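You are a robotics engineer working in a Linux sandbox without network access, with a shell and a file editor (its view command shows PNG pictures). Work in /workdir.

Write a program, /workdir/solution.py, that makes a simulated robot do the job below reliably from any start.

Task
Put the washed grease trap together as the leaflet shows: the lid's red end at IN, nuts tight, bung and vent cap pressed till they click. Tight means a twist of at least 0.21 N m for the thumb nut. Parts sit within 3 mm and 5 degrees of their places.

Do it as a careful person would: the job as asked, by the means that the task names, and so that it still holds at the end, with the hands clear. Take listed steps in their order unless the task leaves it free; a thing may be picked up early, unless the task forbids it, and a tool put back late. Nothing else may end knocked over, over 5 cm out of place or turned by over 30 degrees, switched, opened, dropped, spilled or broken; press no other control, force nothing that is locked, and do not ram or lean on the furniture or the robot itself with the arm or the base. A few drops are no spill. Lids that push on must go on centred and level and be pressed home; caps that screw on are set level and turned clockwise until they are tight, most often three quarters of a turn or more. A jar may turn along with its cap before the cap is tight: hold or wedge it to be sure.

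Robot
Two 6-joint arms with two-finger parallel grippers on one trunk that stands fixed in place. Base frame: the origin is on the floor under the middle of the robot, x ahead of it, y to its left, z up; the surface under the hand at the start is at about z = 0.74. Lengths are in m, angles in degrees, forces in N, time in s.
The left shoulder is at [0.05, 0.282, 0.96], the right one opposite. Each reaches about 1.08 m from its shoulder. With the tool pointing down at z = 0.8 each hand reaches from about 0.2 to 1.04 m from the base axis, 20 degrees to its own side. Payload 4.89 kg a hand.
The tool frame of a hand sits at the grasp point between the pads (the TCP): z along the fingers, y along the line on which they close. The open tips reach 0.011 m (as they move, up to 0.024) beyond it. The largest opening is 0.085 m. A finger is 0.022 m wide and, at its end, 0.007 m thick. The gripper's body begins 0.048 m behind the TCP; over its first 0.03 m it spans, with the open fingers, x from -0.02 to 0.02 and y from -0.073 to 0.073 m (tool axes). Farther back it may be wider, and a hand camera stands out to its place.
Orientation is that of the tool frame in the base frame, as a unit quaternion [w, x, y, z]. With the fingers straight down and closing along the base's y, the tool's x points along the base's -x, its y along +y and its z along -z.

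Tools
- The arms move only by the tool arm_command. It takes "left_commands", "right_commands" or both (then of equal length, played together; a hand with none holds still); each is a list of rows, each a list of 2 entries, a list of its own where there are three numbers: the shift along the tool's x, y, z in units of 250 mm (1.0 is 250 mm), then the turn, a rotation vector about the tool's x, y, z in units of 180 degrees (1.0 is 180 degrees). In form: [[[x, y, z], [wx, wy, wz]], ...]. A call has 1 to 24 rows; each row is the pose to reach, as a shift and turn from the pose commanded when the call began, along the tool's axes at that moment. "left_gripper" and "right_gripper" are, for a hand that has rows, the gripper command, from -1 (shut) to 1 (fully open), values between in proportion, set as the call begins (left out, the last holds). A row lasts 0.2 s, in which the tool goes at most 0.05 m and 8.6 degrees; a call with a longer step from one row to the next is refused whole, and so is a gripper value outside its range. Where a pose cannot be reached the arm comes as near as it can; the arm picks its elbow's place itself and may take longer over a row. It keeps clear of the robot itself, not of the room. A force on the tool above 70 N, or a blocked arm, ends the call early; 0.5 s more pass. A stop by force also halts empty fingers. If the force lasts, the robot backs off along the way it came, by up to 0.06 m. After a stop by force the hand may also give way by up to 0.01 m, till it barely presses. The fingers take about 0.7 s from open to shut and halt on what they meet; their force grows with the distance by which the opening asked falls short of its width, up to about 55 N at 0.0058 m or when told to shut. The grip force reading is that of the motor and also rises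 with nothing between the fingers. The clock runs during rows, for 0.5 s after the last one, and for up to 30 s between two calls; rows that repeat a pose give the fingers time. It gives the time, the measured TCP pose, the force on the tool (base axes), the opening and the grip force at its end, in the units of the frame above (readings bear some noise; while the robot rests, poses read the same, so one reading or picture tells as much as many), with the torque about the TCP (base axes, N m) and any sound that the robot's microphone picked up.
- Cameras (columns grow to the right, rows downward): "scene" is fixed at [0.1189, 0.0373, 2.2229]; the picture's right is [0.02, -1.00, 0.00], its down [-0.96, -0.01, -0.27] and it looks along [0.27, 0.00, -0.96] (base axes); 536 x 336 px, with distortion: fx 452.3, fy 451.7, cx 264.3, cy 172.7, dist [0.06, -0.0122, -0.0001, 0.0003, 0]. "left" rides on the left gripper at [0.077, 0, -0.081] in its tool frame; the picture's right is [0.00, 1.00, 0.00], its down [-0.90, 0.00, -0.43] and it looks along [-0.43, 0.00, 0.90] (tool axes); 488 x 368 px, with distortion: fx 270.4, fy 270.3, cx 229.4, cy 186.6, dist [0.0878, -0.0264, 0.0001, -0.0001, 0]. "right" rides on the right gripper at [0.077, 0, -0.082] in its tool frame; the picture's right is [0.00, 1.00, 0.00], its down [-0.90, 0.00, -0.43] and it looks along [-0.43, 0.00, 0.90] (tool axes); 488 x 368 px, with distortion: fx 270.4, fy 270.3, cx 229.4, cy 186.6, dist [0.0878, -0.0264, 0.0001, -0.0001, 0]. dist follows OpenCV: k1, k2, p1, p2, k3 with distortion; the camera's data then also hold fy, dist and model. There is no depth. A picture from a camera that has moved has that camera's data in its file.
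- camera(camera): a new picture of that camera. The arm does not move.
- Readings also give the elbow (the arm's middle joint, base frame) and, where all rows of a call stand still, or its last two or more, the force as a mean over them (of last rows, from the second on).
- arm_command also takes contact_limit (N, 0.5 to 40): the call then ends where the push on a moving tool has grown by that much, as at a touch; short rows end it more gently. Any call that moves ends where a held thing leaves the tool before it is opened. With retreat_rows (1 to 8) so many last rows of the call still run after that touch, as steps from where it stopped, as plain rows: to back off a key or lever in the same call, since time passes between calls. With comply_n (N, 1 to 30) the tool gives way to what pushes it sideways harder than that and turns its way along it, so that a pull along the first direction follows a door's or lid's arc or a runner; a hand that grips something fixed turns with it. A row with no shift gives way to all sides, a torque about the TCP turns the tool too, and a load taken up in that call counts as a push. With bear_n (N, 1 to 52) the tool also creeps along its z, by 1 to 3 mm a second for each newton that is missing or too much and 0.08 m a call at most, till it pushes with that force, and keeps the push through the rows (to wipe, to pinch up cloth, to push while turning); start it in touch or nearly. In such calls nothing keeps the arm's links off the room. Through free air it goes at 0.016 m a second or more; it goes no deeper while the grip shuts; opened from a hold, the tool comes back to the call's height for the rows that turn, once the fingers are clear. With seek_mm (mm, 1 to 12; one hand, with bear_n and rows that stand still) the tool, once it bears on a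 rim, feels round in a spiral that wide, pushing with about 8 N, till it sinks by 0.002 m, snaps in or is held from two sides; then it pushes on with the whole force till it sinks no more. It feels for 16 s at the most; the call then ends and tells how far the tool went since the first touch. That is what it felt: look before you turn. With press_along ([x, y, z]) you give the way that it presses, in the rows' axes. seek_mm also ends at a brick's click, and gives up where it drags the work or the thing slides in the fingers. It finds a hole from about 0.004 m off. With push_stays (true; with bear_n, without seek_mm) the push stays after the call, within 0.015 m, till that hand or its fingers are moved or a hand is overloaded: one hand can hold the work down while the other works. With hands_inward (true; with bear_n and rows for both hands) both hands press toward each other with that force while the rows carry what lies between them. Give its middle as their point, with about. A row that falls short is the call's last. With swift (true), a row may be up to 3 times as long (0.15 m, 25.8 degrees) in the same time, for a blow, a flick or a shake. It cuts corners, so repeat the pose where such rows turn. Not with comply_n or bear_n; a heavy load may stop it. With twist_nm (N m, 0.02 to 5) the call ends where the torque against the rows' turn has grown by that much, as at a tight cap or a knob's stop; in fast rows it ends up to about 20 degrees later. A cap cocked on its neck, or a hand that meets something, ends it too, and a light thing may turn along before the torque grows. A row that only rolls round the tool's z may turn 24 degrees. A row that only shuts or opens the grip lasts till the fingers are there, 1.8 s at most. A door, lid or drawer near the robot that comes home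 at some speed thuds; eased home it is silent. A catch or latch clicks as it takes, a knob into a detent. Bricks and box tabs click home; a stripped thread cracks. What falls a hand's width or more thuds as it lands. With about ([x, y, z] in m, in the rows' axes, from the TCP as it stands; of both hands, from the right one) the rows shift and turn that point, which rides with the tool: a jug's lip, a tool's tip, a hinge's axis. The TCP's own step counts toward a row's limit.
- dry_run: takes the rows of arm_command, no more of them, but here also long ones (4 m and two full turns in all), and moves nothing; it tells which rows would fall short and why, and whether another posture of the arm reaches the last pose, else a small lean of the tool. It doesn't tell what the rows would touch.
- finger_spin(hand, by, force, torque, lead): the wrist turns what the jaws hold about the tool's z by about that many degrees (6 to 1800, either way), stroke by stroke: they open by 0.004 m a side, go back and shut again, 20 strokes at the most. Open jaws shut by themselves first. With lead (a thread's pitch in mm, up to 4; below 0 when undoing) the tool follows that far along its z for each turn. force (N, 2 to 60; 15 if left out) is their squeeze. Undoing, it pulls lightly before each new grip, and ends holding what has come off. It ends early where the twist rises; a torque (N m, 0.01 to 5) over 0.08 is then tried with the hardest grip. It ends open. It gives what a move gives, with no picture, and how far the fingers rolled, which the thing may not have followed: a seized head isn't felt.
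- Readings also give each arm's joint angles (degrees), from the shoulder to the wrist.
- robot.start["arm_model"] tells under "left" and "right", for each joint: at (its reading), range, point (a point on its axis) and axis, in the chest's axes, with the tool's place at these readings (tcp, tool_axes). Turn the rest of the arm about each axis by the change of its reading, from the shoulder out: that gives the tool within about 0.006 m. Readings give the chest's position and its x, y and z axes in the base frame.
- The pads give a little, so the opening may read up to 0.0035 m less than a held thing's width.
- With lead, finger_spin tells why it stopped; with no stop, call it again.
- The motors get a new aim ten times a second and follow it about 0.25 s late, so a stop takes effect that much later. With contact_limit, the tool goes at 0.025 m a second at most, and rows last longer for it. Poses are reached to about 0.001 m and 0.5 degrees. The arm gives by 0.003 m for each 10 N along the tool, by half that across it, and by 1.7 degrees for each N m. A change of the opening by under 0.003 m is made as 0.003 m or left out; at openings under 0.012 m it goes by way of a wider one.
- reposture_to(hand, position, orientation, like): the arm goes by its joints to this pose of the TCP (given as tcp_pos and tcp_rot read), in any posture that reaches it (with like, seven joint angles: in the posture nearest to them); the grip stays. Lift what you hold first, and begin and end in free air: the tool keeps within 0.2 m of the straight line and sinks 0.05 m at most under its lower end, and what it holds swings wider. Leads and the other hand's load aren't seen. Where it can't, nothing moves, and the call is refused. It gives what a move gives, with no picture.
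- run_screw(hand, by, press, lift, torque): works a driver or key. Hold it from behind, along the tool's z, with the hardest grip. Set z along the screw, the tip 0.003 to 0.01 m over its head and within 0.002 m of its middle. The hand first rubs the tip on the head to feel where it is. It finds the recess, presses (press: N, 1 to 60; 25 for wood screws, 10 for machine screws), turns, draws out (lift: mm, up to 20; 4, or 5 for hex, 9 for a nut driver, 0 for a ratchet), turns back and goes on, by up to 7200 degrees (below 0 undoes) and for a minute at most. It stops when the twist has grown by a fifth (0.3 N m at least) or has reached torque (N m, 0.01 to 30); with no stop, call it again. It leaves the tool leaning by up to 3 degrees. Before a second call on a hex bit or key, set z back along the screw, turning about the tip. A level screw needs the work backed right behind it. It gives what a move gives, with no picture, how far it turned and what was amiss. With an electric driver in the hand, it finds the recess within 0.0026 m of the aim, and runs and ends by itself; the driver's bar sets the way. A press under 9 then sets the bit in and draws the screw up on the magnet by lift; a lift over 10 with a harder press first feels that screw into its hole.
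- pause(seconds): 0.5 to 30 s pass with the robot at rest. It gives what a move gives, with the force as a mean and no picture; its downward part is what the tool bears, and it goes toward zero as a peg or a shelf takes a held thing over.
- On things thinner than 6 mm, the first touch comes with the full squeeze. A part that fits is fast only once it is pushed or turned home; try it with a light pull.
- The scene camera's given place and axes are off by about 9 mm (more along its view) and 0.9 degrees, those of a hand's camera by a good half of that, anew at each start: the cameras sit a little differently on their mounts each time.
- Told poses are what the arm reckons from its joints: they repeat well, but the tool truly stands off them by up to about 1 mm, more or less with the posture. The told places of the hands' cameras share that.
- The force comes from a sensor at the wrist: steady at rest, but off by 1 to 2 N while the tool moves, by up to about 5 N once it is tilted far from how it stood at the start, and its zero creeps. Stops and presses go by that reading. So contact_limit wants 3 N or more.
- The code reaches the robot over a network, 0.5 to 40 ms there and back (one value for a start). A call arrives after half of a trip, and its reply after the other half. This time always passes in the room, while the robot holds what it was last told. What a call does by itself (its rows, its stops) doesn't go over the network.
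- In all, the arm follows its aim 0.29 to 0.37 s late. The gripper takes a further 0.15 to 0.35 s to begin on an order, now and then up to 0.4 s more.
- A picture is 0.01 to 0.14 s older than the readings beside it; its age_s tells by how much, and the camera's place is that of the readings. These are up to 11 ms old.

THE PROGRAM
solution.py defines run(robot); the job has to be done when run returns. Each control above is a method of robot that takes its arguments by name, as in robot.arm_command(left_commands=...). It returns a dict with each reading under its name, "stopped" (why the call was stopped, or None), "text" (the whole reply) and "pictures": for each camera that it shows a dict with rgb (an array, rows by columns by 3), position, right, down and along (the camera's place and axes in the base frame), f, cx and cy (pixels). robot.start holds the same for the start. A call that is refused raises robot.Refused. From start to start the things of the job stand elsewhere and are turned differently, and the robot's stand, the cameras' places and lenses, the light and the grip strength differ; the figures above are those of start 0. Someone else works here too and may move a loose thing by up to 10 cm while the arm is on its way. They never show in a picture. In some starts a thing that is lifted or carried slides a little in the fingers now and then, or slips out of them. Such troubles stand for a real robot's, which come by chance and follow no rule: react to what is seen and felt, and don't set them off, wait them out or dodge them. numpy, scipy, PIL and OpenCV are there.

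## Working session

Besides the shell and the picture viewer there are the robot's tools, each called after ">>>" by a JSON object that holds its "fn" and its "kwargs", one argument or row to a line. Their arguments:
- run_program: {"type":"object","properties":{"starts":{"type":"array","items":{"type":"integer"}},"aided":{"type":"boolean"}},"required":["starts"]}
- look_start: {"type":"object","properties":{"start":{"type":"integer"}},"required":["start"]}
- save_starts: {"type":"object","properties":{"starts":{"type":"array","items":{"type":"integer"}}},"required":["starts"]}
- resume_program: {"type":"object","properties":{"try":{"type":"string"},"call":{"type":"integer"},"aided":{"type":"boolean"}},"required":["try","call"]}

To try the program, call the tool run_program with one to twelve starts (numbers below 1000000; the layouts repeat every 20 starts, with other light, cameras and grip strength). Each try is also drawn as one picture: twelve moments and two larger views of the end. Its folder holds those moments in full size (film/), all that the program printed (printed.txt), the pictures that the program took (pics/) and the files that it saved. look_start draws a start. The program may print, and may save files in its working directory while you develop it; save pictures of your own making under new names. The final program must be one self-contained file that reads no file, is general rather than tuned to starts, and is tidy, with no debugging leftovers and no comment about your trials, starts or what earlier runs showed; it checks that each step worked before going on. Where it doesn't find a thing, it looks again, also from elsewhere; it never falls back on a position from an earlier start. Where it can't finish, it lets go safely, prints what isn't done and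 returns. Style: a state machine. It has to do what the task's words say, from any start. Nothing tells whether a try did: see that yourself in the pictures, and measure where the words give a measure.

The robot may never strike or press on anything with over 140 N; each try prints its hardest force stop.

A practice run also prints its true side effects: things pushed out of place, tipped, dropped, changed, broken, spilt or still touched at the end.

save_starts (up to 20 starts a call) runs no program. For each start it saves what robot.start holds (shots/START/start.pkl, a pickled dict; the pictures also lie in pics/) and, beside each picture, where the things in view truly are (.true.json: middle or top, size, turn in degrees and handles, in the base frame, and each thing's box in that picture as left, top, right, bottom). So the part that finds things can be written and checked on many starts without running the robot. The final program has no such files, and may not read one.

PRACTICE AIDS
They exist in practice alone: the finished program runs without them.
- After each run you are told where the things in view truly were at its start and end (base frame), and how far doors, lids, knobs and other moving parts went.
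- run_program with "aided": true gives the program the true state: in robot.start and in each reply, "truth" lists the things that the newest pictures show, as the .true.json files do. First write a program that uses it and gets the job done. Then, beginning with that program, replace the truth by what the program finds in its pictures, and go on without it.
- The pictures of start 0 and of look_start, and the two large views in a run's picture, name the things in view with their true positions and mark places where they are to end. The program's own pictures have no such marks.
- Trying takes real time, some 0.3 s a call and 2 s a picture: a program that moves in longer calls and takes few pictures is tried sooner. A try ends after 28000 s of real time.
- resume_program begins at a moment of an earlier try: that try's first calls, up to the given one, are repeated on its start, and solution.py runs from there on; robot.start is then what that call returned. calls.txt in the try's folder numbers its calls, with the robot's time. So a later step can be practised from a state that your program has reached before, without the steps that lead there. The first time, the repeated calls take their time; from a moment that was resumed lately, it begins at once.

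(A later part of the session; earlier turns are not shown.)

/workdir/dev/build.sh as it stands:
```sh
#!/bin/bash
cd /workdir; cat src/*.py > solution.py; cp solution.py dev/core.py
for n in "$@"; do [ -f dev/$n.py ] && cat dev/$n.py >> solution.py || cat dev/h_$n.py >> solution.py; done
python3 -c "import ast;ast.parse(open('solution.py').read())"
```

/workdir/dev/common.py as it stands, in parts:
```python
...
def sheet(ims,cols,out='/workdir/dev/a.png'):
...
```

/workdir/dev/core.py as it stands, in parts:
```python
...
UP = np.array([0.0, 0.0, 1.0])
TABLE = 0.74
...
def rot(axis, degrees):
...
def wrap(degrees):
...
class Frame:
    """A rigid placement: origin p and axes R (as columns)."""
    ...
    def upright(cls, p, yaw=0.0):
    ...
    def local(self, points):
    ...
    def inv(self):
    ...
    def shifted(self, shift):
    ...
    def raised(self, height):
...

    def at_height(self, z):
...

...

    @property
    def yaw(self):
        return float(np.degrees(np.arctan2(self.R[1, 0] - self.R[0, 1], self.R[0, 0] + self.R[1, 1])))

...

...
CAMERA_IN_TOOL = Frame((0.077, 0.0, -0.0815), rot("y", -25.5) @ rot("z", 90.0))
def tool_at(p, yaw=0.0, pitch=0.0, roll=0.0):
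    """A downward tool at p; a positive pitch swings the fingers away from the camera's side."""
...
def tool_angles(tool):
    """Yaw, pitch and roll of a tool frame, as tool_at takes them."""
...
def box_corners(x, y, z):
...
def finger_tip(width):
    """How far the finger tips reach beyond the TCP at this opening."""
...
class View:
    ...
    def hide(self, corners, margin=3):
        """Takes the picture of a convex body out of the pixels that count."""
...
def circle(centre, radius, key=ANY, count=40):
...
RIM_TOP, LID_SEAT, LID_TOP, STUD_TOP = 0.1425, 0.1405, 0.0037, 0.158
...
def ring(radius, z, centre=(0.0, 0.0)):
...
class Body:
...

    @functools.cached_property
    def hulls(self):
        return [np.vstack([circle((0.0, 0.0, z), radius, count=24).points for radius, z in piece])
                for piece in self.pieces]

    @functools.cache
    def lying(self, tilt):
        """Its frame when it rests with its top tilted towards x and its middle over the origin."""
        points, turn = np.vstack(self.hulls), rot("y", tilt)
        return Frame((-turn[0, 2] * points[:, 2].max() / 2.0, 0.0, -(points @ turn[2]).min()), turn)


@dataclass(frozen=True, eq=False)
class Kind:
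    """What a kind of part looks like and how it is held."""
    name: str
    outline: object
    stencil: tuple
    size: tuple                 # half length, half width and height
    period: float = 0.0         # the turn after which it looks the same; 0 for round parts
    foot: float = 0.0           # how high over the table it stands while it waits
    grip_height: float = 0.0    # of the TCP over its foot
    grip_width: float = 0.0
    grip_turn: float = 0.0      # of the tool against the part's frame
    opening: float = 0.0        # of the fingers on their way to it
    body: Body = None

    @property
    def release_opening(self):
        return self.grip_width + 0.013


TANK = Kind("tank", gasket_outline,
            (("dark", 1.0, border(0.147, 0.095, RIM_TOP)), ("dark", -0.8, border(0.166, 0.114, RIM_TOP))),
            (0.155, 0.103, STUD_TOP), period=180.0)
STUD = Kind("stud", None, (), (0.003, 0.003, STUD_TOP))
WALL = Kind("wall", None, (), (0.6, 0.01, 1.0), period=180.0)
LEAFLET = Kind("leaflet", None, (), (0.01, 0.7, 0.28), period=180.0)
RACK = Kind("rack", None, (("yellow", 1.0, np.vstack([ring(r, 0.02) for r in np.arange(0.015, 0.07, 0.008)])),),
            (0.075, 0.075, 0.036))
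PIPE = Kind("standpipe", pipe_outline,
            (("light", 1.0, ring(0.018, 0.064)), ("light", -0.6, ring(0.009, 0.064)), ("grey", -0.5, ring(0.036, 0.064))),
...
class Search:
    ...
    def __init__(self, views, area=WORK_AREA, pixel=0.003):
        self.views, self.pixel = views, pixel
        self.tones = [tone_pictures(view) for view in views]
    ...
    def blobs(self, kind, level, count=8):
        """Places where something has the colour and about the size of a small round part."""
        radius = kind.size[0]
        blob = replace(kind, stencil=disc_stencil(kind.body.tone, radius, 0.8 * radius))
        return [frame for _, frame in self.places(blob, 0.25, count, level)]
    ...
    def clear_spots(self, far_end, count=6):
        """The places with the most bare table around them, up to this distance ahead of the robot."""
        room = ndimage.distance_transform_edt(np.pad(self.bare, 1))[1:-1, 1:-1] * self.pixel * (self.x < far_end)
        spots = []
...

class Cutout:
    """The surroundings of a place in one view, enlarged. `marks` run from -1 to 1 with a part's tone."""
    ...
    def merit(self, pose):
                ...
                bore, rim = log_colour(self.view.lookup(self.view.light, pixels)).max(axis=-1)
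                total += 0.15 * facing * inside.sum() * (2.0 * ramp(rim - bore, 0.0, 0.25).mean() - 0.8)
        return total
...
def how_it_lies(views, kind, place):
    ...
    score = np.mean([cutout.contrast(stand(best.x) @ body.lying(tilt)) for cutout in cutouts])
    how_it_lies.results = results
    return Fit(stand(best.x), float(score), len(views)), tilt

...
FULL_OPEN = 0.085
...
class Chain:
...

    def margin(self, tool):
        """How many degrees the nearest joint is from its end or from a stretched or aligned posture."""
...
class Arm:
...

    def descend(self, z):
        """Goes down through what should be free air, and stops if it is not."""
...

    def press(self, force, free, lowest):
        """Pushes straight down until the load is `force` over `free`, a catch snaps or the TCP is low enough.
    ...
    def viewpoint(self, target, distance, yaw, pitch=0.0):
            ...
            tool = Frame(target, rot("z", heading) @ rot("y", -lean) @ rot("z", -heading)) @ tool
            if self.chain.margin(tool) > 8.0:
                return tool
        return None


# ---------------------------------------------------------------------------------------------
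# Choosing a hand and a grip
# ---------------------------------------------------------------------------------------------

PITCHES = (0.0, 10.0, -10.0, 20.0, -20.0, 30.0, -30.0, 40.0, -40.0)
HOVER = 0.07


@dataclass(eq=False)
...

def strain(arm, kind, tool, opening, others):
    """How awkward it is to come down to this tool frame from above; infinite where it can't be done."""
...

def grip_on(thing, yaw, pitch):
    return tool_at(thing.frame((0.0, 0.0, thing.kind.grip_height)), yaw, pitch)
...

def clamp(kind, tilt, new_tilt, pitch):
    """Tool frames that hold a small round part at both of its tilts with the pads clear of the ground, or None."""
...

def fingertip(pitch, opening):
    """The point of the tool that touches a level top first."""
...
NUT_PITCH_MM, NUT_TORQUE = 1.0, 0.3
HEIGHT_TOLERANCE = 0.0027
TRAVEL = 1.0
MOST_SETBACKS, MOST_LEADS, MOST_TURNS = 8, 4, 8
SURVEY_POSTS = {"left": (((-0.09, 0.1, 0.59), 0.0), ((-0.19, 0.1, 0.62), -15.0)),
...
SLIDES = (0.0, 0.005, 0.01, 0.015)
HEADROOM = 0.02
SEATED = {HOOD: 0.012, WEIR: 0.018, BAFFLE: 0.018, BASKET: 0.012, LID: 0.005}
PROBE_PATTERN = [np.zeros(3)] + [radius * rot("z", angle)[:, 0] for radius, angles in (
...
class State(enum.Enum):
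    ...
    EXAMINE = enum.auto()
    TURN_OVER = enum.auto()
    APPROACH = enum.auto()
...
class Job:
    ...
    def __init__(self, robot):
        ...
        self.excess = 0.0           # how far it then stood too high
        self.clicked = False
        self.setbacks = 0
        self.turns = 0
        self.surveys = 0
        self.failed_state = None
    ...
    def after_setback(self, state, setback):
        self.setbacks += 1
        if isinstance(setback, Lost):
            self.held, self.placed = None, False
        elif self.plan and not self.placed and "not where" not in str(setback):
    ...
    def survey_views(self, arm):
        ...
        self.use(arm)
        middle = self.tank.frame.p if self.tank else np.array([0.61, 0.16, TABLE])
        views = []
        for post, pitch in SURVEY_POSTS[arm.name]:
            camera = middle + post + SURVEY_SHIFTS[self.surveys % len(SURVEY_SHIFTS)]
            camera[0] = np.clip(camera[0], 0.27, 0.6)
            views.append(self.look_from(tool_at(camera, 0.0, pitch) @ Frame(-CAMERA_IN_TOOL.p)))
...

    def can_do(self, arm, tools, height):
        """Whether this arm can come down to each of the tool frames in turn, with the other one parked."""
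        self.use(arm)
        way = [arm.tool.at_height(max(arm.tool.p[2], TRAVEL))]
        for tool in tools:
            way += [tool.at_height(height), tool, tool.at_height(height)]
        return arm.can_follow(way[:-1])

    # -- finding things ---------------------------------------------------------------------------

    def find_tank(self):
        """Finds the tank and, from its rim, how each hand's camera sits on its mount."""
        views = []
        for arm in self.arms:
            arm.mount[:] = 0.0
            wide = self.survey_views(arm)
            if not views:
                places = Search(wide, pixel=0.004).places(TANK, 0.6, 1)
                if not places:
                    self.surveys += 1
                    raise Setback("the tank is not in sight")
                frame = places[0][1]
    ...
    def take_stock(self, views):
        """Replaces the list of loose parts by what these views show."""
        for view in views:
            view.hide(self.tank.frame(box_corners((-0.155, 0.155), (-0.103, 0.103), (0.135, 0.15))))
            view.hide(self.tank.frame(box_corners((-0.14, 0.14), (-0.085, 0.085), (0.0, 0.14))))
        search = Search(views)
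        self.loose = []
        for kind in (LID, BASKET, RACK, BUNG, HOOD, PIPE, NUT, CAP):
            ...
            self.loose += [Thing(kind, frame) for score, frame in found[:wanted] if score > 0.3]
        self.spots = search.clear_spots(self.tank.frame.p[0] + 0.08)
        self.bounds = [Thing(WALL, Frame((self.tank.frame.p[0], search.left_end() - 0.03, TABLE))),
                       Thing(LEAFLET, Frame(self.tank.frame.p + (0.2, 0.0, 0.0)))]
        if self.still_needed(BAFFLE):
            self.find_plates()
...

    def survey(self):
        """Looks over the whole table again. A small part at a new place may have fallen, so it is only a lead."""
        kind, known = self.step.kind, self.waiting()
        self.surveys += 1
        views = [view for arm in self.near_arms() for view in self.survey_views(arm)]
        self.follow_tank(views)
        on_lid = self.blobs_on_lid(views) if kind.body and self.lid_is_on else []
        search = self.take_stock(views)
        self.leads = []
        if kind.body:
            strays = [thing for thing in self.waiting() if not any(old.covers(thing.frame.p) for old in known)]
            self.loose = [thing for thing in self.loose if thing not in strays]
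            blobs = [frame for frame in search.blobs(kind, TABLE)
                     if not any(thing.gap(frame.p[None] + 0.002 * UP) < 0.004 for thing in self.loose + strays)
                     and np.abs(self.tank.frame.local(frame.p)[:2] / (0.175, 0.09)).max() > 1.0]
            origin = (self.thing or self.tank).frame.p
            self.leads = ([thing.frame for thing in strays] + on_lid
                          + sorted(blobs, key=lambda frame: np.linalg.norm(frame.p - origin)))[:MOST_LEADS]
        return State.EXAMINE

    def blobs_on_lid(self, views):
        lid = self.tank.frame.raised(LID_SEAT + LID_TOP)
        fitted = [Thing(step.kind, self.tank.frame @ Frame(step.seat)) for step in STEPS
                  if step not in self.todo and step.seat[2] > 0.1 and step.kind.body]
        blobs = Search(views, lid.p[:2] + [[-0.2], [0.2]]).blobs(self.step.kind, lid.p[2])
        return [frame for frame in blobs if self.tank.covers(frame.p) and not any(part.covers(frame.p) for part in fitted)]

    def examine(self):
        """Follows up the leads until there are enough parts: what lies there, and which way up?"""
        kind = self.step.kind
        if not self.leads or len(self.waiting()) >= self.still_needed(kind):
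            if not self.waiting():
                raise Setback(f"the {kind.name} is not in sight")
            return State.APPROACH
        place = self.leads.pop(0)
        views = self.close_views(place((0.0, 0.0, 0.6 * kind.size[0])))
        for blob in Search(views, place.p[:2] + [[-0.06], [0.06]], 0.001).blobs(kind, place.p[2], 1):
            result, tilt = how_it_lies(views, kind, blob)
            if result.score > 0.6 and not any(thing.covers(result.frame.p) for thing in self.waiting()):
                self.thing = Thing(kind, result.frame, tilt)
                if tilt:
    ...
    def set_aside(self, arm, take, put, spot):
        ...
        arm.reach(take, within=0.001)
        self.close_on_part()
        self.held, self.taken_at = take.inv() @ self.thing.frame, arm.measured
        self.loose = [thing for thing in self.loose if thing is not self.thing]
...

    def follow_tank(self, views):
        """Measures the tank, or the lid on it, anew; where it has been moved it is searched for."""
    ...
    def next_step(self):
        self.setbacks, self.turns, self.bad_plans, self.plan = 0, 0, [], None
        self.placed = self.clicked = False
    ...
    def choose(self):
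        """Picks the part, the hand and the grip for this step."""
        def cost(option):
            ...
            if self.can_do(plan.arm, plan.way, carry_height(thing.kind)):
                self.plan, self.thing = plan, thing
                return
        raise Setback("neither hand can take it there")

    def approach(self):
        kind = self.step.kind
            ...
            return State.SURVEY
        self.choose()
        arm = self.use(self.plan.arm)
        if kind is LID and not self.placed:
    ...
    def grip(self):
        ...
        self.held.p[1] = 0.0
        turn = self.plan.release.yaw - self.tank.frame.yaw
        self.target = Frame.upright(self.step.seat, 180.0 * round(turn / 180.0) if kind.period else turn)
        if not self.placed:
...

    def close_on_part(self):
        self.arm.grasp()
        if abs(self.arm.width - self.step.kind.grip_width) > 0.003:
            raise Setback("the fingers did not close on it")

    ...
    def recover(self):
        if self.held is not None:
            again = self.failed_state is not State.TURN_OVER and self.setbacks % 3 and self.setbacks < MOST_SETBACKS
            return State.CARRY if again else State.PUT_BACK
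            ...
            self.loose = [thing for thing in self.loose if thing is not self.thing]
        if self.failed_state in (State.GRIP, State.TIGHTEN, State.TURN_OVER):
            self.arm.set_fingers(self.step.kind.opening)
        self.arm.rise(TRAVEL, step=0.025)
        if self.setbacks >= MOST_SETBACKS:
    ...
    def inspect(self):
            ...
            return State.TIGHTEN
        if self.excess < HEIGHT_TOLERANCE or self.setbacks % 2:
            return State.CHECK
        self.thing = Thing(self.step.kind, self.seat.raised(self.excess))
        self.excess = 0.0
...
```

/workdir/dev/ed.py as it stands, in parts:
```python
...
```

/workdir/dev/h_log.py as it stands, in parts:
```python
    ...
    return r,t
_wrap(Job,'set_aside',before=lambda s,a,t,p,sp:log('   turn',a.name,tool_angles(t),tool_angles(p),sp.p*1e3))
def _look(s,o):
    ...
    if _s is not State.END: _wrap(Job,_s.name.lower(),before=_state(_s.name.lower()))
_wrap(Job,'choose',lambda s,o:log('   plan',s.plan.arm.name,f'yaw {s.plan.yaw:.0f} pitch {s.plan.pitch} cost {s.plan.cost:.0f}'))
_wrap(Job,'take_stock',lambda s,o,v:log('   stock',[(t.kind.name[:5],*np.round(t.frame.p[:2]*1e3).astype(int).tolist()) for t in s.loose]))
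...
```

```bash
cd /workdir && cat > /tmp/e.py <<'E'
from ed import *
sub(S,"0.15 * facing * inside.sum() * (2.0 * ramp(rim - bore, 0.0, 0.25).mean() - 0.8)","0.45 * facing * inside.sum() * (ramp(rim - bore, 0.0, 0.25).mean() - 0.55)")
# arm links
sub(A,'''    def margin(self, tool):''','''    def links(self, tool):
        """Points along the middle of the forearm and of the wrist's links, or None out of reach."""
        joints = self.solve(tool)
        if joints is None:
            return None
        elbow, first, second = self.forward(joints)[1][2:5]
        third = tool.p - self.wrist_length * tool.R[:, 2]
        return np.vstack([np.linspace(elbow, first, 12), np.linspace(first + 0.15 * (first - second), second, 6),
                          np.linspace(second, third, 4)])

    def margin(self, tool):''')
between(A,'    def descend(self, z):','    def press','''    def ease_to(self, goal):
        """Goes slowly through what should be free air, and stops if it is not."""
        if self.distance_to(goal) > 0.002 and all(self.follow(self.route([goal]), contact_limit=6.0) for _ in range(2)):
            raise Setback("the hand met something on its way")

    def descend(self, z):
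        self.ease_to(self.tool.at_height(min(z, self.tool.p[2])))

''')
between(P,'def strain(','def grip_on','''def link_room(arm, tool, others):
    """The gap between the arm's links and these things, or the low things that nobody keeps track of."""
    links = arm.chain.links(tool)
    if links is None:
        return -np.inf
    return min([links[:, 2].min() - TABLE - CLUTTER] + [thing.gap(links) for thing in others]) - LINK_RADIUS


def backed_off(tool, distance):
    return tool @ Frame((0.0, 0.0, -distance))


def strain(arm, kind, tool, opening, others, run_in=0.0):
    """How awkward it is to come to this tool frame from above, and over the last `run_in` along the fingers.

    It is infinite where it can't be done.
    """
    points, entry = tool(gripper_points(opening)), backed_off(tool, run_in)
    shifts = [entry.p - tool.p + rise * UP for rise in (0.0, 0.015, 0.03, 0.06, 0.1)]
    shifts += [(entry.p - tool.p) * share for share in (0.0, 0.3, 0.6) if run_in]
    near = [thing for thing in others if np.linalg.norm((thing.frame.p - tool.p)[:2]) < 0.3 + max(thing.kind.size[:2])]
    gap = min([thing.gap(points + shift) for thing in near for shift in shifts], default=1.0)
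    if gap < 0.004 or points[:, 2].min() < TABLE + 0.0015:
        return np.inf
    margin = min(arm.chain.margin(tool), arm.chain.margin(entry.at_height(max(carry_height(kind), entry.p[2]))))
    room = link_room(arm, tool, others) if margin >= 4.0 else 0.0
    if room < 0.01:
        return np.inf
    twist = abs(wrap(tool_angles(tool)[0] - arm.chain.heading(tool)))
    return twist / 20.0 + 0.7 * max(18.0 - margin, 0.0) + 1500.0 * max(0.012 - gap, 0.0) + 300.0 * max(0.03 - room, 0.0)


''')
sub(P,"HOVER = 0.07\n","HOVER, RUN_IN = 0.07, 0.06\nLINK_RADIUS, CLUTTER = 0.048, 0.05\n")
between(P,'def clamp(','def fingertip','''@functools.cache
def clamp(kind, tilt, new_tilt, pitch, endwise):
    """Tool frames that hold a small round part at both of its tilts with the pads clear of the ground, or None.

    The fingers close across the part, or on the two ends of one that lies on its side.
    """
    before, after = kind.body.lying(tilt), kind.body.lying(new_tilt)
    (_, low), (_, high) = kind.body.pieces[0][:2]
    tool, turn = tool_at((0.0, 0.0, 0.0), 90.0 * endwise, pitch), after @ before.inv()
    tip = finger_tip(kind.size[2] if endwise else kind.grip_width)
    band = before(np.linspace(low, high, 10)[:, None] * UP)
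    if endwise:
        band = np.linspace(0.5, 1.9, 10)[:, None] * before.p[2] * UP
    shifts = box_corners(np.arange(-0.03, 0.03, 5e-4), (0.0,), np.arange(0.0, 0.03, 5e-4))
    places = band.mean(axis=0) + shifts @ rot("z", 90.0 * endwise).T
    corners = places[:, None] + tool([(-0.011, 0.0, tip), (0.011, 0.0, tip)])
    clear = np.minimum(corners[..., 2], turn(corners)[..., 2]).min(axis=1) > 0.0025
    on_pad = tool.local(band - places[:, None]) - (0.0, 0.0, tip - 0.016)
    covered = (np.abs(on_pad) < (0.0105, 1.0, 0.0155)).all(axis=-1).mean(axis=1) * np.linalg.norm(band[-1] - band[0])
    best = np.argmax(clear * (1.0 + covered - np.linalg.norm(on_pad.mean(axis=1), axis=-1)))
    if not clear[best] or covered[best] < 0.004:
        return None
    return tool.shifted(places[best]), turn @ tool.shifted(places[best])


@dataclass
class Shift:
    """A way to take a small round part off the table and to set it down elsewhere, perhaps turned over."""
    cost: float
    arm: Arm
    width: float                # of the part between the fingers
    take: Frame
    put: Frame                  # against the part's new place until that is chosen
    result: Thing

    @property
    def opening(self):
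        return min(self.width + 0.02, FULL_OPEN)


def takes(arms, thing, new_tilt, others):
    """The ways to take hold of a small round part that allow it to be set down with a new tilt, the easiest first."""
    kind, found = thing.kind, []
    ends = (False, True) if thing.tilt == new_tilt == 90.0 else (False,)
    for side, pitch, endwise in itertools.product((1.0, -1.0), np.arange(-60.0, 50.0, 10.0), ends):
        new_pitch = pitch + side * (thing.tilt - new_tilt)
        tools = clamp(kind, side * thing.tilt, side * new_tilt, pitch, endwise) if -65.0 < new_pitch < 45.0 else None
        if tools is None or side < 0.0 and not (thing.tilt % 180.0 or new_tilt % 180.0):
            continue
        put = Frame.upright((0.0, 0.0, 0.0), 90.0 - 90.0 * side) @ tools[1]
        yaws = (90.0 - 90.0 * side,) if thing.tilt % 180.0 else np.arange(0.0, 360.0, 20.0)
        for arm, yaw in itertools.product(arms, yaws):
            shift = Shift(0.3 * max(abs(pitch + 5.0), abs(new_pitch + 5.0)) + 10.0 * endwise, arm,
                          kind.size[2] if endwise else kind.grip_width,
                          thing.frame @ Frame.upright((0.0, 0.0, 0.0), yaw) @ tools[0], put, None)
            shift.cost += strain(arm, kind, shift.take, shift.opening, others, RUN_IN)
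            found += [shift] * bool(np.isfinite(shift.cost))
    return sorted(found, key=lambda shift: shift.cost)


def next_tilt(tilt):
    return max(tilt - 90.0, 0.0)


def shifts(arms, thing, new_tilt, spots, others):
    """Ways to set a small round part down at a clear spot with a new tilt, so that the work can go on from there."""
    kind = thing.kind

    @functools.cache
    def workable(result):
        return not result.tilt or bool(takes(arms, result, next_tilt(result.tilt), others))

    results = [(cost, Thing(kind, Frame.upright(spot.p, yaw), new_tilt)) for cost, spot in spots
               for yaw in np.arange(0.0, 360.0, 30.0)]
    options = takes(arms, thing, new_tilt, others)
    for _, alike in itertools.islice(itertools.groupby(options, lambda shift: (shift.arm, shift.put.lean)), 8):
        shift = next(alike)
        costs = [cost + strain(shift.arm, kind, result.frame @ shift.put, shift.opening, others, RUN_IN)
                 for cost, result in results]
        best = (results[k][1] for k in np.argsort(costs)[:24] if np.isfinite(costs[k]) and workable(results[k][1]))
        for result in itertools.islice(best, 2):
            yield replace(shift, put=result.frame @ shift.put, result=result)


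''')
between(S,'    @property\n    def bare','class Cutout','''    @functools.cached_property
    def bare(self):
        """The cells at which any of the views sees the bare table."""
        return np.max([Search([view], self.area, self.pixel).layer("table", TABLE) for view in self.views], axis=0) > 0.7

    def left_end(self):
        """How far to the left the table reaches."""
        return float(self.y[0, self.bare.mean(axis=0) > 0.15].max(initial=0.0))

    def clear_spots(self, middle, count=6):
        """Places with much bare table around them, near the middle and not behind it, as (cost, frame)."""
        bare = ndimage.binary_opening(self.bare, iterations=2)
        room = ndimage.distance_transform_edt(np.pad(bare, 1))[1:-1, 1:-1] * self.pixel
        cost = 200.0 * np.maximum(0.1 - room, 0.0) + 30.0 * np.hypot(self.x - middle[0], self.y - middle[1])
        cost[(room < 0.045) | (self.x > middle[0] + 0.08)] = np.inf
        spots = []
        while len(spots) < count and np.isfinite(cost.min()):
            cell = np.unravel_index(cost.argmin(), cost.shape)
            spots.append((float(cost[cell]), Frame((self.x[cell], self.y[cell], TABLE))))
            cost[np.hypot(self.x - self.x[cell], self.y - self.y[cell]) < 0.09] = np.inf
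        return spots


''')
sub(S,"self.views, self.pixel = views, pixel","self.views, self.area, self.pixel = views, area, pixel")
E
dev/py /tmp/e.py; dev/build.sh log; dev/py /workdir/dev/t20.py 026_start408 026_start415 026_start419 028_start414 | cut -c1-120
cat > /tmp/a.py <<'E'
import sys,os; sys.path.insert(0,'/workdir/dev'); os.chdir('/workdir/dev')
from t9 import *
ims=[]
for s in (402,404,405,406,407,408,411,412,414,415,418,419):
    V=[v for v in load(f'021_start{s}') if v.state=='find_tank']; J=job_of(s%20); S=Search(V); sp=S.clear_spots(J.tank.frame.p)
    print(s,J.tank.frame.p[:2],round(S.left_end()-J.tank.frame.p[1],3),len(sp),end=' | ')
    im=np.dstack([S.bare*200]*3).astype(np.uint8)
    for c,f in sp: cv2.circle(im,(int((f.p[1]+.5)/.003),int((f.p[0]-.16)/.003)),5,(255,0,0),-1)
    ims.append(im[::-1,::-1].copy())
sheet(ims,3)
E
dev/py /tmp/a.py
```

```text
(' cap', 0) 90/8 85/12 94/13 94/14 91/10 83/9 88/8 82/11 84/8 87/7 80/10 84/10
(' cap', 90) 90/8y-90 89/8y-90 89/5y-98 89/7y-60 89/5y-56 89/9y-58 89/8y-58 89/5y-57 89/8y-55 93/20y120 93/20y120
(' nut', 0) 86/7 88/8 87/9 87/8 88/5 88/5 87/4 88/8 86/7 87/5 88/7 87/4 73/5 87/6 89/7
(' nut', 40) 85/17y141 87/17y148
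('bung', 0) 94/16 93/12 93/10 92/10
('bung', 90) 90/53y-149 86/48y-153 87/55y-152
('hood', 0) 91/6 88/12 81/10
('hood', 90) 94/20y-31
('hood', 180) 86/20 86/19 83/19
('pipe', 0) 88/60 93/60 92/61
('pipe', 90) 90/58y91 89/61y90 88/62y-89 88/58y90
false [0.49, 0.51, 0.52, 0.28, 0.27, 0.43, 0.26, 0.18, 0.28, 0.27, 0.19, 0.29, 0.37, 0.39, 0.43, 0.4, 0.26, 0.11, 0.3, 0
402 [0.46 0.07] 0.509 6 | 404 [0.51 0.24] 0.488 6 | 405 [0.52 0.13] 0.498 6 | 406 [0.54 0.14] 0.496 6 | 407 [0.6  0.16] 0.521 6 | 408 [0.47 0.27] 0.466 6 | 411 [0.6  0.09] 0.498 6 | 412 [0.67 0.3 ] 0.477 6 | 414 [0.5  0.18] 0.499 6 | 415 [0.63 0.3 ] 0.435 6 | 418 [0.63 0.22] 0.517 6 | 419 [0.43 0.17] 0.512 6 | 
```

View /workdir/dev/a.png

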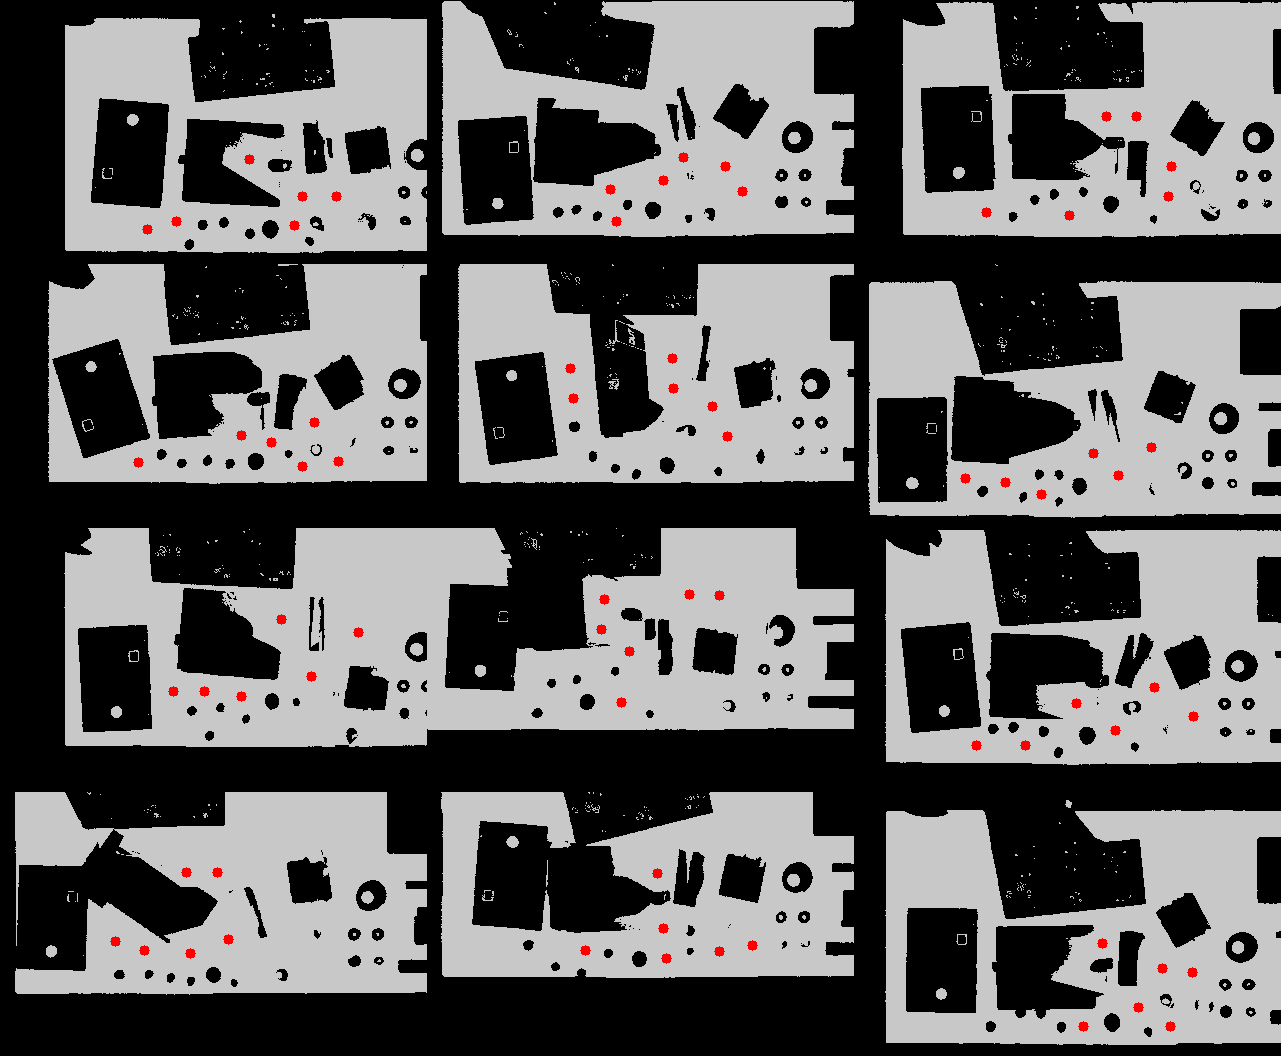

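```bash
cd /workdir && cat > /tmp/e.py <<'E'
from ed import *
between(S,'    @functools.cached_property\n    def bare','    def left_end','''    @property
    def bare(self):
        return self.layer("table", TABLE) > 0.7

''')
sub(S,"self.views, self.area, self.pixel = views, area, pixel","self.views, self.pixel = views, pixel")
sub(S,'''        bare = ndimage.binary_opening(self.bare, iterations=2)
        room = ndimage.distance_transform_edt(np.pad(bare, 1))''','''        room = ndimage.distance_transform_edt(np.pad(self.bare, 1))''')
between(S,'        radius = kind.size[0]\n','    @property\n    def bare','''        radius, tone = kind.size[0], kind.body.tone
        reach, z = np.hypot(radius, kind.size[2] / 2.0), min(radius, 0.6 * kind.size[2])
        stencil = ((tone, 1.0, np.vstack([ring(0.3 * radius, z), ring(0.6 * radius, z)])), (tone, -1.0, ring(reach + 0.01, z)))
        blob = replace(kind, stencil=stencil, size=(reach, reach, kind.size[2]))
        return [frame for _, frame in self.places(blob, 0.25, count, level)]

''')
sub(S,"    how_it_lies.results = results\n","")
open(A,'a').write('')
sub(A,'''            if self.chain.margin(tool) > 8.0:
                return tool
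        return None
''','''            if self.chain.margin(tool) > 8.0:
                return tool
        return None

    def sightings(self, eye, target):
        """Nearly upright tool frames that have the camera at `eye` and the target in view, clear of the fingers."""
        heading = self.chain.heading(tool_at(eye))
        for yaw, pitch in itertools.product(np.arange(-120.0, 121.0, 30.0), (0.0, 15.0)):
            tool = tool_at(eye, heading + yaw, pitch) @ Frame(-CAMERA_IN_TOOL.p)
            x, y, depth = (tool @ CAMERA_IN_TOOL).local(target)
            if abs(x) < 0.6 * depth and -0.45 * depth < y < -0.02 * depth:
                yield tool
''')
# job
sub(J,"    TURN_OVER = enum.auto()","    STAND_UP = enum.auto()")
sub(J,"MOST_SETBACKS, MOST_LEADS, MOST_TURNS = 8, 4, 8","MOST_SETBACKS, MOST_LEADS, MOST_SHIFTS = 8, 4, 8")
sub(J,"        self.turns = 0\n","        self.shifts = 0\n")
sub(J,"self.setbacks, self.turns, self.bad_plans","self.setbacks, self.shifts, self.bad_plans")
sub(J,"        self.clicked = False\n        self.setbacks","        self.clicked = False\n        self.upset = False          # whether anything may have fallen or been knocked over\n        self.setbacks")
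sub(J,'''        self.setbacks += 1
        if isinstance''','''        self.setbacks += 1
        self.upset = self.upset or isinstance(setback, Lost) or state in (State.GRIP, State.STAND_UP)
        if isinstance''')
between(J,'    def can_do(','    # -- finding things','''    def can_do(self, arm, tools, height):
        """Whether this arm can come down to each of the tool frames in turn, with the other one parked."""
        return self.use(arm).can_follow(self.way_through(arm, tools, height)[:-1])

    @staticmethod
    def way_through(arm, tools, height):
        way = [arm.tool.at_height(max(arm.tool.p[2], TRAVEL))]
        for tool in tools:
            way += [tool.at_height(max(height, tool.p[2])), tool, tool.at_height(max(height, tool.p[2]))]
        return way

    def can_dare(self, arm, tools, height):
        """Like can_do, for poses off the beaten track: the whole arm has to keep off everything on its way."""
        others = self.obstacles() + self.bounds
        for pose in arm.route(self.way_through(arm, tools, height) + [PARKING[arm.name]], 0.06, 15.0):
            gripper = pose(gripper_points(NUT.opening))
            if min(link_room(arm, pose, others), *(bound.gap(gripper) for bound in self.bounds)) < 0.003:
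                return False
        return self.can_do(arm, tools, height)

''')
between(J,'        self.spots = search.clear_spots','        if self.still_needed(BAFFLE)','''        middle = self.tank.frame.p
        self.spots = search.clear_spots(middle)
        self.bounds = [Thing(WALL, Frame((middle[0], search.left_end() + WALL.size[1], TABLE))),
                       Thing(LEAFLET, Frame(middle + (LEAFLET_BEHIND + LEAFLET.size[0], 0.0, 0.0)))]
''')
sub(J,"HEADROOM = 0.02\n","HEADROOM, LEAFLET_BEHIND = 0.02, 0.19\n")
sub(K,'WALL = Kind("wall", None, (), (0.6, 0.01, 1.0), period=180.0)\nLEAFLET = Kind("leaflet", None, (), (0.01, 0.7, 0.28), period=180.0)','WALL = Kind("wall", None, (), (0.8, 0.2, 1.2), period=180.0)\nLEAFLET = Kind("leaflet", None, (), (0.1, 1.0, 0.28), period=180.0)')
between(J,'    def survey(self):','    def follow_tank','''    def survey(self):
        """Looks over the whole table again. A small part at a new place may have fallen, so it is only a lead."""
        kind, known = self.step.kind, self.waiting()
        self.surveys += 1
        views = [view for arm in self.near_arms() for view in self.survey_views(arm)]
        self.follow_tank(views)
        on_lid = self.blobs_on_lid(views) if kind.body and self.lid_is_on else []
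        search = self.take_stock(views)
        self.leads = []
        if kind.body and (self.upset or not self.waiting()):
            strays = [thing for thing in self.waiting() if not any(old.covers(thing.frame.p) for old in known)]
            blobs = [frame for frame in search.blobs(kind, TABLE, 12) if self.is_vacant(frame)]
            origin = (self.thing or self.tank).frame.p
            self.leads = sorted([thing.frame for thing in strays] + on_lid + blobs,
                                key=lambda frame: np.linalg.norm(frame.p - origin))[:MOST_LEADS]
            self.loose = [thing for thing in self.loose if thing not in strays]
        return State.EXAMINE

    def is_vacant(self, place):
        """Whether nothing that is known stands at this place of the table."""
        x, y, _ = np.abs(self.tank.frame.local(place.p))
        return ((x > 0.142 or y > 0.087) and (x > 0.178 or y > 0.025)
                and all(thing.gap(place.p[None] + 0.002 * UP) > 0.004 for thing in self.loose + self.bounds))

    def blobs_on_lid(self, views):
        lid = self.tank.frame.raised(LID_SEAT + LID_TOP)
        fitted = [Thing(step.kind, self.tank.frame @ Frame(step.seat)) for step in STEPS
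                  if step not in self.todo and step.seat[2] > 0.1 and step.kind.body]
        marks = [Thing(BUNG, lid @ Frame((x, -0.06, 0.0))) for x in (-0.065, 0.065)]
        blobs = Search(views, lid.p[:2] + [[-0.2], [0.2]]).blobs(self.step.kind, lid.p[2])
        return [frame for frame in blobs
                if self.tank.covers(frame.p) and not any(thing.covers(frame.p) for thing in fitted + marks)]

    def hide_tank(self, views):
        for view in views:
            view.hide(self.tank.frame(box_corners((-0.155, 0.155), (-0.103, 0.103), (0.135, 0.15))))
            view.hide(self.tank.frame(box_corners((-0.14, 0.14), (-0.085, 0.085), (0.0, 0.14))))

    def examine(self):
        """Follows up the leads until there are enough parts: what lies there, and which way up?"""
        kind = self.step.kind
        if not self.leads or len(self.waiting()) >= self.still_needed(kind):
            if not self.waiting():
                raise Setback(f"the {kind.name} is not in sight")
            return State.APPROACH
        place = self.leads.pop(0)
        views = self.close_views(place((0.0, 0.0, 0.6 * kind.size[0])))
        if kind in (PIPE, HOOD):
            self.hide_tank(views)
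        blobs = Search(views, place.p[:2] + [[-0.12], [0.12]], 0.002).blobs(kind, place.p[2])
        blobs = [blob for blob in blobs if blob.p[2] > TABLE + 0.01 or self.is_vacant(blob)]
        if blobs and len(views) > 1:
            result, tilt = how_it_lies(views, kind, min(blobs, key=lambda blob: np.linalg.norm(blob.p - place.p)))
            if result.score > 0.66 and not any(thing.covers(result.frame.p) for thing in self.waiting()):
                self.thing = Thing(kind, result.frame, tilt)
                if tilt:
                    return State.STAND_UP
                self.loose.append(self.thing)
        return State.EXAMINE

    def close_views(self, target):
        """Up to three slanting pictures of a point from different sides, each from as near as there is room."""
        others, views = self.obstacles() + self.bounds, []
        arms = sorted(self.arms, key=lambda arm: np.linalg.norm(target - arm.chain.base))
        sides = [105.0, -105.0, 180.0, 0.0, 60.0, -60.0, 140.0, -140.0]
        for arm in arms:
            for side in list(sides):
                way = rot("z", side + 15.0 * (self.surveys % 3 - 1)) @ rot("y", 35.0) @ UP
                sight = target + np.linspace(0.02, 0.34, 60)[:, None] * way
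                if len(views) == 3 or min(thing.gap(sight) for thing in others if not thing.kind.body) < 0.008:
                    continue
                for distance in (0.21, 0.27, 0.34):
                    cost, tool = min(((strain(arm, self.step.kind, tool, FULL_OPEN, others), tool)
                                      for tool in arm.sightings(target + distance * way, target)),
                                     key=lambda option: option[0], default=(np.inf, None))
                    if cost < 9.0 and self.can_dare(arm, [tool], TRAVEL + 0.05):
                        views.append(self.look_from(tool))
                        sides.remove(side)
                        break
        return views

    def stand_up(self):
        """Turns a fallen part a quarter turn nearer to upright, or else moves a part to where there is more room."""
        self.shifts += 1
        thing, kind = self.thing, self.step.kind
        self.loose = [other for other in self.loose if other is not thing]
        for tilt in sorted({next_tilt(thing.tilt), thing.tilt}) if self.shifts <= MOST_SHIFTS else ():
            for shift in shifts(self.arms, thing, tilt, self.spots, self.obstacles() + self.bounds):
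                entries = [backed_off(tool, RUN_IN) for tool in (shift.take, shift.put)]
                if self.can_dare(shift.arm, entries, carry_height(kind)) \\
                        and self.can_do(shift.arm, [shift.take, shift.put], carry_height(kind)):
                    self.make_shift(shift)
                    self.leads.insert(0, shift.result.frame)
                    return State.EXAMINE
        raise Setback(f"neither hand can stand the {kind.name} up in the open")

    def make_shift(self, shift):
        arm, height = self.use(shift.arm), carry_height(self.step.kind)
        self.travel(backed_off(shift.take, RUN_IN), height, shift.opening)
        arm.ease_to(shift.take.raised(0.001))
        arm.reach(shift.take, within=0.001)
        self.close_on_part(shift.width)
        self.held, self.taken_at = shift.take.inv() @ self.thing.frame, arm.measured
        arm.move(shift.take.raised(0.005), backed_off(shift.take, RUN_IN), step=0.015)
        arm.rise(height, step=0.015)
        arm.reach(shift.put.at_height(height), step=0.03, turn=6.0)
        arm.descend(shift.put.p[2] + 0.02)
        arm.feel_down(shift.put.p[2] - 0.004, 3.0, 0.002)
        arm.set_fingers(shift.opening)
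        self.held = None
        arm.move(arm.tool.raised(0.004), backed_off(arm.tool.raised(0.004), RUN_IN), step=0.02)

''')
between(J,'''        for view in views:
            view.hide(self.tank.frame(box_corners((-0.155''','        search = Search(views)\n','        self.hide_tank(views)\n')
sub(J,'''        """Picks the part, the hand and the grip for this step."""''','''        """Picks the part, the hand and the grip for this step, and tells whether there is a way."""''')
sub(J,'''                self.plan, self.thing = plan, thing
                return
        raise Setback("neither hand can take it there")
''','''                self.plan, self.thing = plan, thing
                return True
        self.thing = things[0]
        return False
''')
sub(J,'''        self.choose()
''','''        if not self.choose():
            if self.placed or not kind.body:
                raise Setback("neither hand can take it there")
            return State.STAND_UP
''')
sub(J,"        self.close_on_part()\n","        self.close_on_part(kind.grip_width)\n")
sub(J,"def close_on_part(self):","def close_on_part(self, width):")
sub(J,"abs(self.arm.width - self.step.kind.grip_width) > 0.003:\n            raise Setback(\"the fingers","abs(self.arm.width - width) > 0.003:\n            raise Setback(\"the fingers")
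sub(J,"self.failed_state is not State.TURN_OVER and","self.failed_state is not State.STAND_UP and")
sub(J,'''        if self.failed_state in (State.GRIP, State.TIGHTEN, State.TURN_OVER):
            self.arm.set_fingers(self.step.kind.opening)
''','''        if self.failed_state in (State.GRIP, State.TIGHTEN, State.STAND_UP):
            self.arm.set_fingers(max(self.step.kind.opening, self.arm.width + 0.01))
        if self.failed_state is State.STAND_UP and self.arm.tool.p[2] < TABLE + 0.07:
            self.arm.move(backed_off(self.arm.tool, RUN_IN), step=0.02)
''')
sub(J,'''        if self.excess < HEIGHT_TOLERANCE or self.setbacks % 2:
            return State.CHECK
''','''        unclicked = self.step.clicks and not self.clicked
        if self.excess < HEIGHT_TOLERANCE and not unclicked or self.setbacks % 2:
            return State.CHECK
''')
sub(J,'''        turn = self.plan.release.yaw - self.tank.frame.yaw
''','''        turn = self.plan.release.yaw - self.tank.frame.yaw + RESEAT_TURN * (self.placed and self.step.clicks)
''')
sub(J,"HEIGHT_TOLERANCE = 0.0027\n","HEIGHT_TOLERANCE = 0.0027\nRESEAT_TURN = 17.0\n")
sub(L,"_wrap(Job,'set_aside',before=lambda s,a,t,p,sp:log('   turn',a.name,tool_angles(t),tool_angles(p),sp.p*1e3))","_wrap(Job,'make_shift',before=lambda s,h:log('   shift',h.arm.name,tool_angles(h.take),tool_angles(h.put),h.result.frame.p*1e3,h.result.tilt,h.width))")
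sub(L,"lambda s,o:log('   plan',s.plan.arm.name,f'yaw {s.plan.yaw:.0f} pitch {s.plan.pitch} cost {s.plan.cost:.0f}'))","lambda s,o:log('   plan',s.plan.arm.name,f'yaw {s.plan.yaw:.0f} pitch {s.plan.pitch} cost {s.plan.cost:.0f}') if o else log('   no plan'))\n_wrap(Job,'survey',lambda s,o:log('   leads',[np.round(f.p*1e3).astype(int).tolist() for f in s.leads]))")
E
dev/py /tmp/e.py; dev/build.sh log; grep -n "TURN_OVER\|turnings\|set_aside" src/*; cd dev; timeout 560 ./py t9.py 0 1 2 3 4 5 6 7 8 9 > /tmp/o1 & cd /workdir/dev; timeout 560 ./py t9.py 10 11 12 13 14 15 16 17 18 19 > /tmp/o2; wait; cat /tmp/o1 /tmp/o2 | sed -E 's/ (pipe|hood|weir|ffle|sket|lid| nut|bung| cap):/ /g' | cut -c1-150
```

```text
0 r(6) l(6)X[0.41, -0.14]alt0(6) r(7) r(8) r(5) r(12) l(10) l(2) l(2) l10(20) l10(23) r(9) l(7) 21s
1 r(5) r(5) r(8) r(8) r(5) l(11) l(7) r(3)X[0.32, 0.2]alt0(4) r(5)X[0.38, 0.37]alt0(8) l(14) l10(19) l(10) r(6) 17s
2 l(6)X[0.28, -0.17]alt0(6) l(6)X[0.29, -0.31]alt-10(18) r(7) r(8) r(5) r(12) l(8) l(2) l(2) r(3)X[0.28, 0.17]alt0(5) r(3)X[0.22, 0.21]alt-10(16) r(8)
3 r(5) r(5) l(6)X[0.62, -0.17]alt0(8) l(8)X[0.6, -0.21]alt0(10) r(6) l(12) l(7) r(3)X[0.34, 0.24]alt0(5) r(4)X[0.36, 0.33]alt0(7) l10(13) r20(24)X[0.3
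4 r(4) r(5) l(6)X[0.64, -0.13]alt0(10) l(8)X[0.61, -0.16]alt0(12) l(4)X[0.59, -0.2]alt0(10) l(13) l(8) r(3)X[0.3, 0.27]alt0(10) r(6)X[0.32, 0.38]alt-1
5 r(5) l(6)X[0.32, -0.28]alt0(11) l(7)X[0.59, -0.22]alt0(8) r(9) r(6) l(20) l(6) r(3)X[0.3, 0.3]alt0(11) l(9) l10(16) l20(21) r(8) r(6) 18s
6 r(5) r(5) r(7) r(9) r(6) l(12) l(8) l(2) l(2) l(4) r10(23)X[0.38, 0.29]alt10(24) r(8) r(6) 16s
7 r10(12) l(4)X[0.38, -0.2]alt0(9) r(8) r(9) r(5) r(14) l(13) l(2) l(3) l(4) l(5) l(8) l(6) 18s
8 r(4) r(4) l(6)X[0.56, -0.13]alt0(9) l(8)X[0.55, -0.17]alt0(10) l(5)X[0.54, -0.21]alt0(11) l(13) l(8) r(3)X[0.25, 0.27]alt-10(19) r(9)X[0.27, 0.39]al
9 l(4) l(4) r20(34) r10(22) r30(32) l10(34) l(9) l(2) l(3) l10(10) l(5) l(8) r(8) 27s
10 r(6) r(6) r(8) r(8) r10(13) l(14)X[0.61, -0.13]alt10(30) l(7) l(2) l(2) l(2) l20(22) r10(20)X[0.51, 0.18]alt10(20) r(7) 18s
11 l(7)X[0.33, -0.27]alt0(10) r(9) r(6) r(8) r(4) r(12) l(8) l(2) l(2) l(2) l(2) r10(19) r(6) 12s
12 l(7)X[0.42, -0.12]alt10(14) l(7) l(6) l(8) l(5)X[0.57, -0.13]NOALT l(11) l(8) l(2) l(2) l(4) l10(13) l(10) l(7) 34s
13 r(11) r(5) l(6) l(8)X[0.6, -0.15]alt0(10) l(4)X[0.58, -0.19]alt20(23) l(19) l(7) l(2) l(4) l(2) l20(25) l(13) r(7)X[0.39, 0.13]alt0(7) 24s
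14 r(5) r(4) r(7) r(9) r(6) l(11) l(7) r(3)X[0.28, 0.16]alt0(5) r(12)X[0.35, 0.36]alt0(15) r10(16)X[0.34, 0.21]alt10(18) r20(24)X[0.35, 0.3]alt40(51) 
15 l(5) l(5)X[0.53, -0.16]alt40(41) l(10) l(16)X[0.68, -0.15]NOALT l10(21)X[0.69, -0.19]NOALT l(14) l(7) l(3) r(3)X[0.39, 0.21]alt0(5) l(2) l(4) r(8)X
16 r(5) r(5) r(7) r(8) r(5) l(12)X[0.66, -0.14]alt0(13) l(6) l(2) r(4)X[0.31, 0.26]alt0(8) l(13) l20(21) r(8) r(6) 16s
17 r(5) r(5) l10(21) r10(21) r30(37) l(12) l(8) l(2) l(2) l10(12) l20(22) l(11) r(7) 25s
18 r10(14) r(7) l(11)X[0.7, -0.13]alt0(18) r(9) l10(13)X[0.69, -0.17]alt20(22) l(11) l(9) l(2) l(2) l(2) l10(12) l(10) r(7) 27s
19 r(4) l(6)X[0.32, -0.26]alt0(10) r(7) r(9) r(6) l(12) l(7) r(3)X[0.25, 0.16]alt0(6) r(3)X[0.25, 0.36]alt-20(29) r20(24)X[0.29, 0.28]alt40(59) r20(23
```

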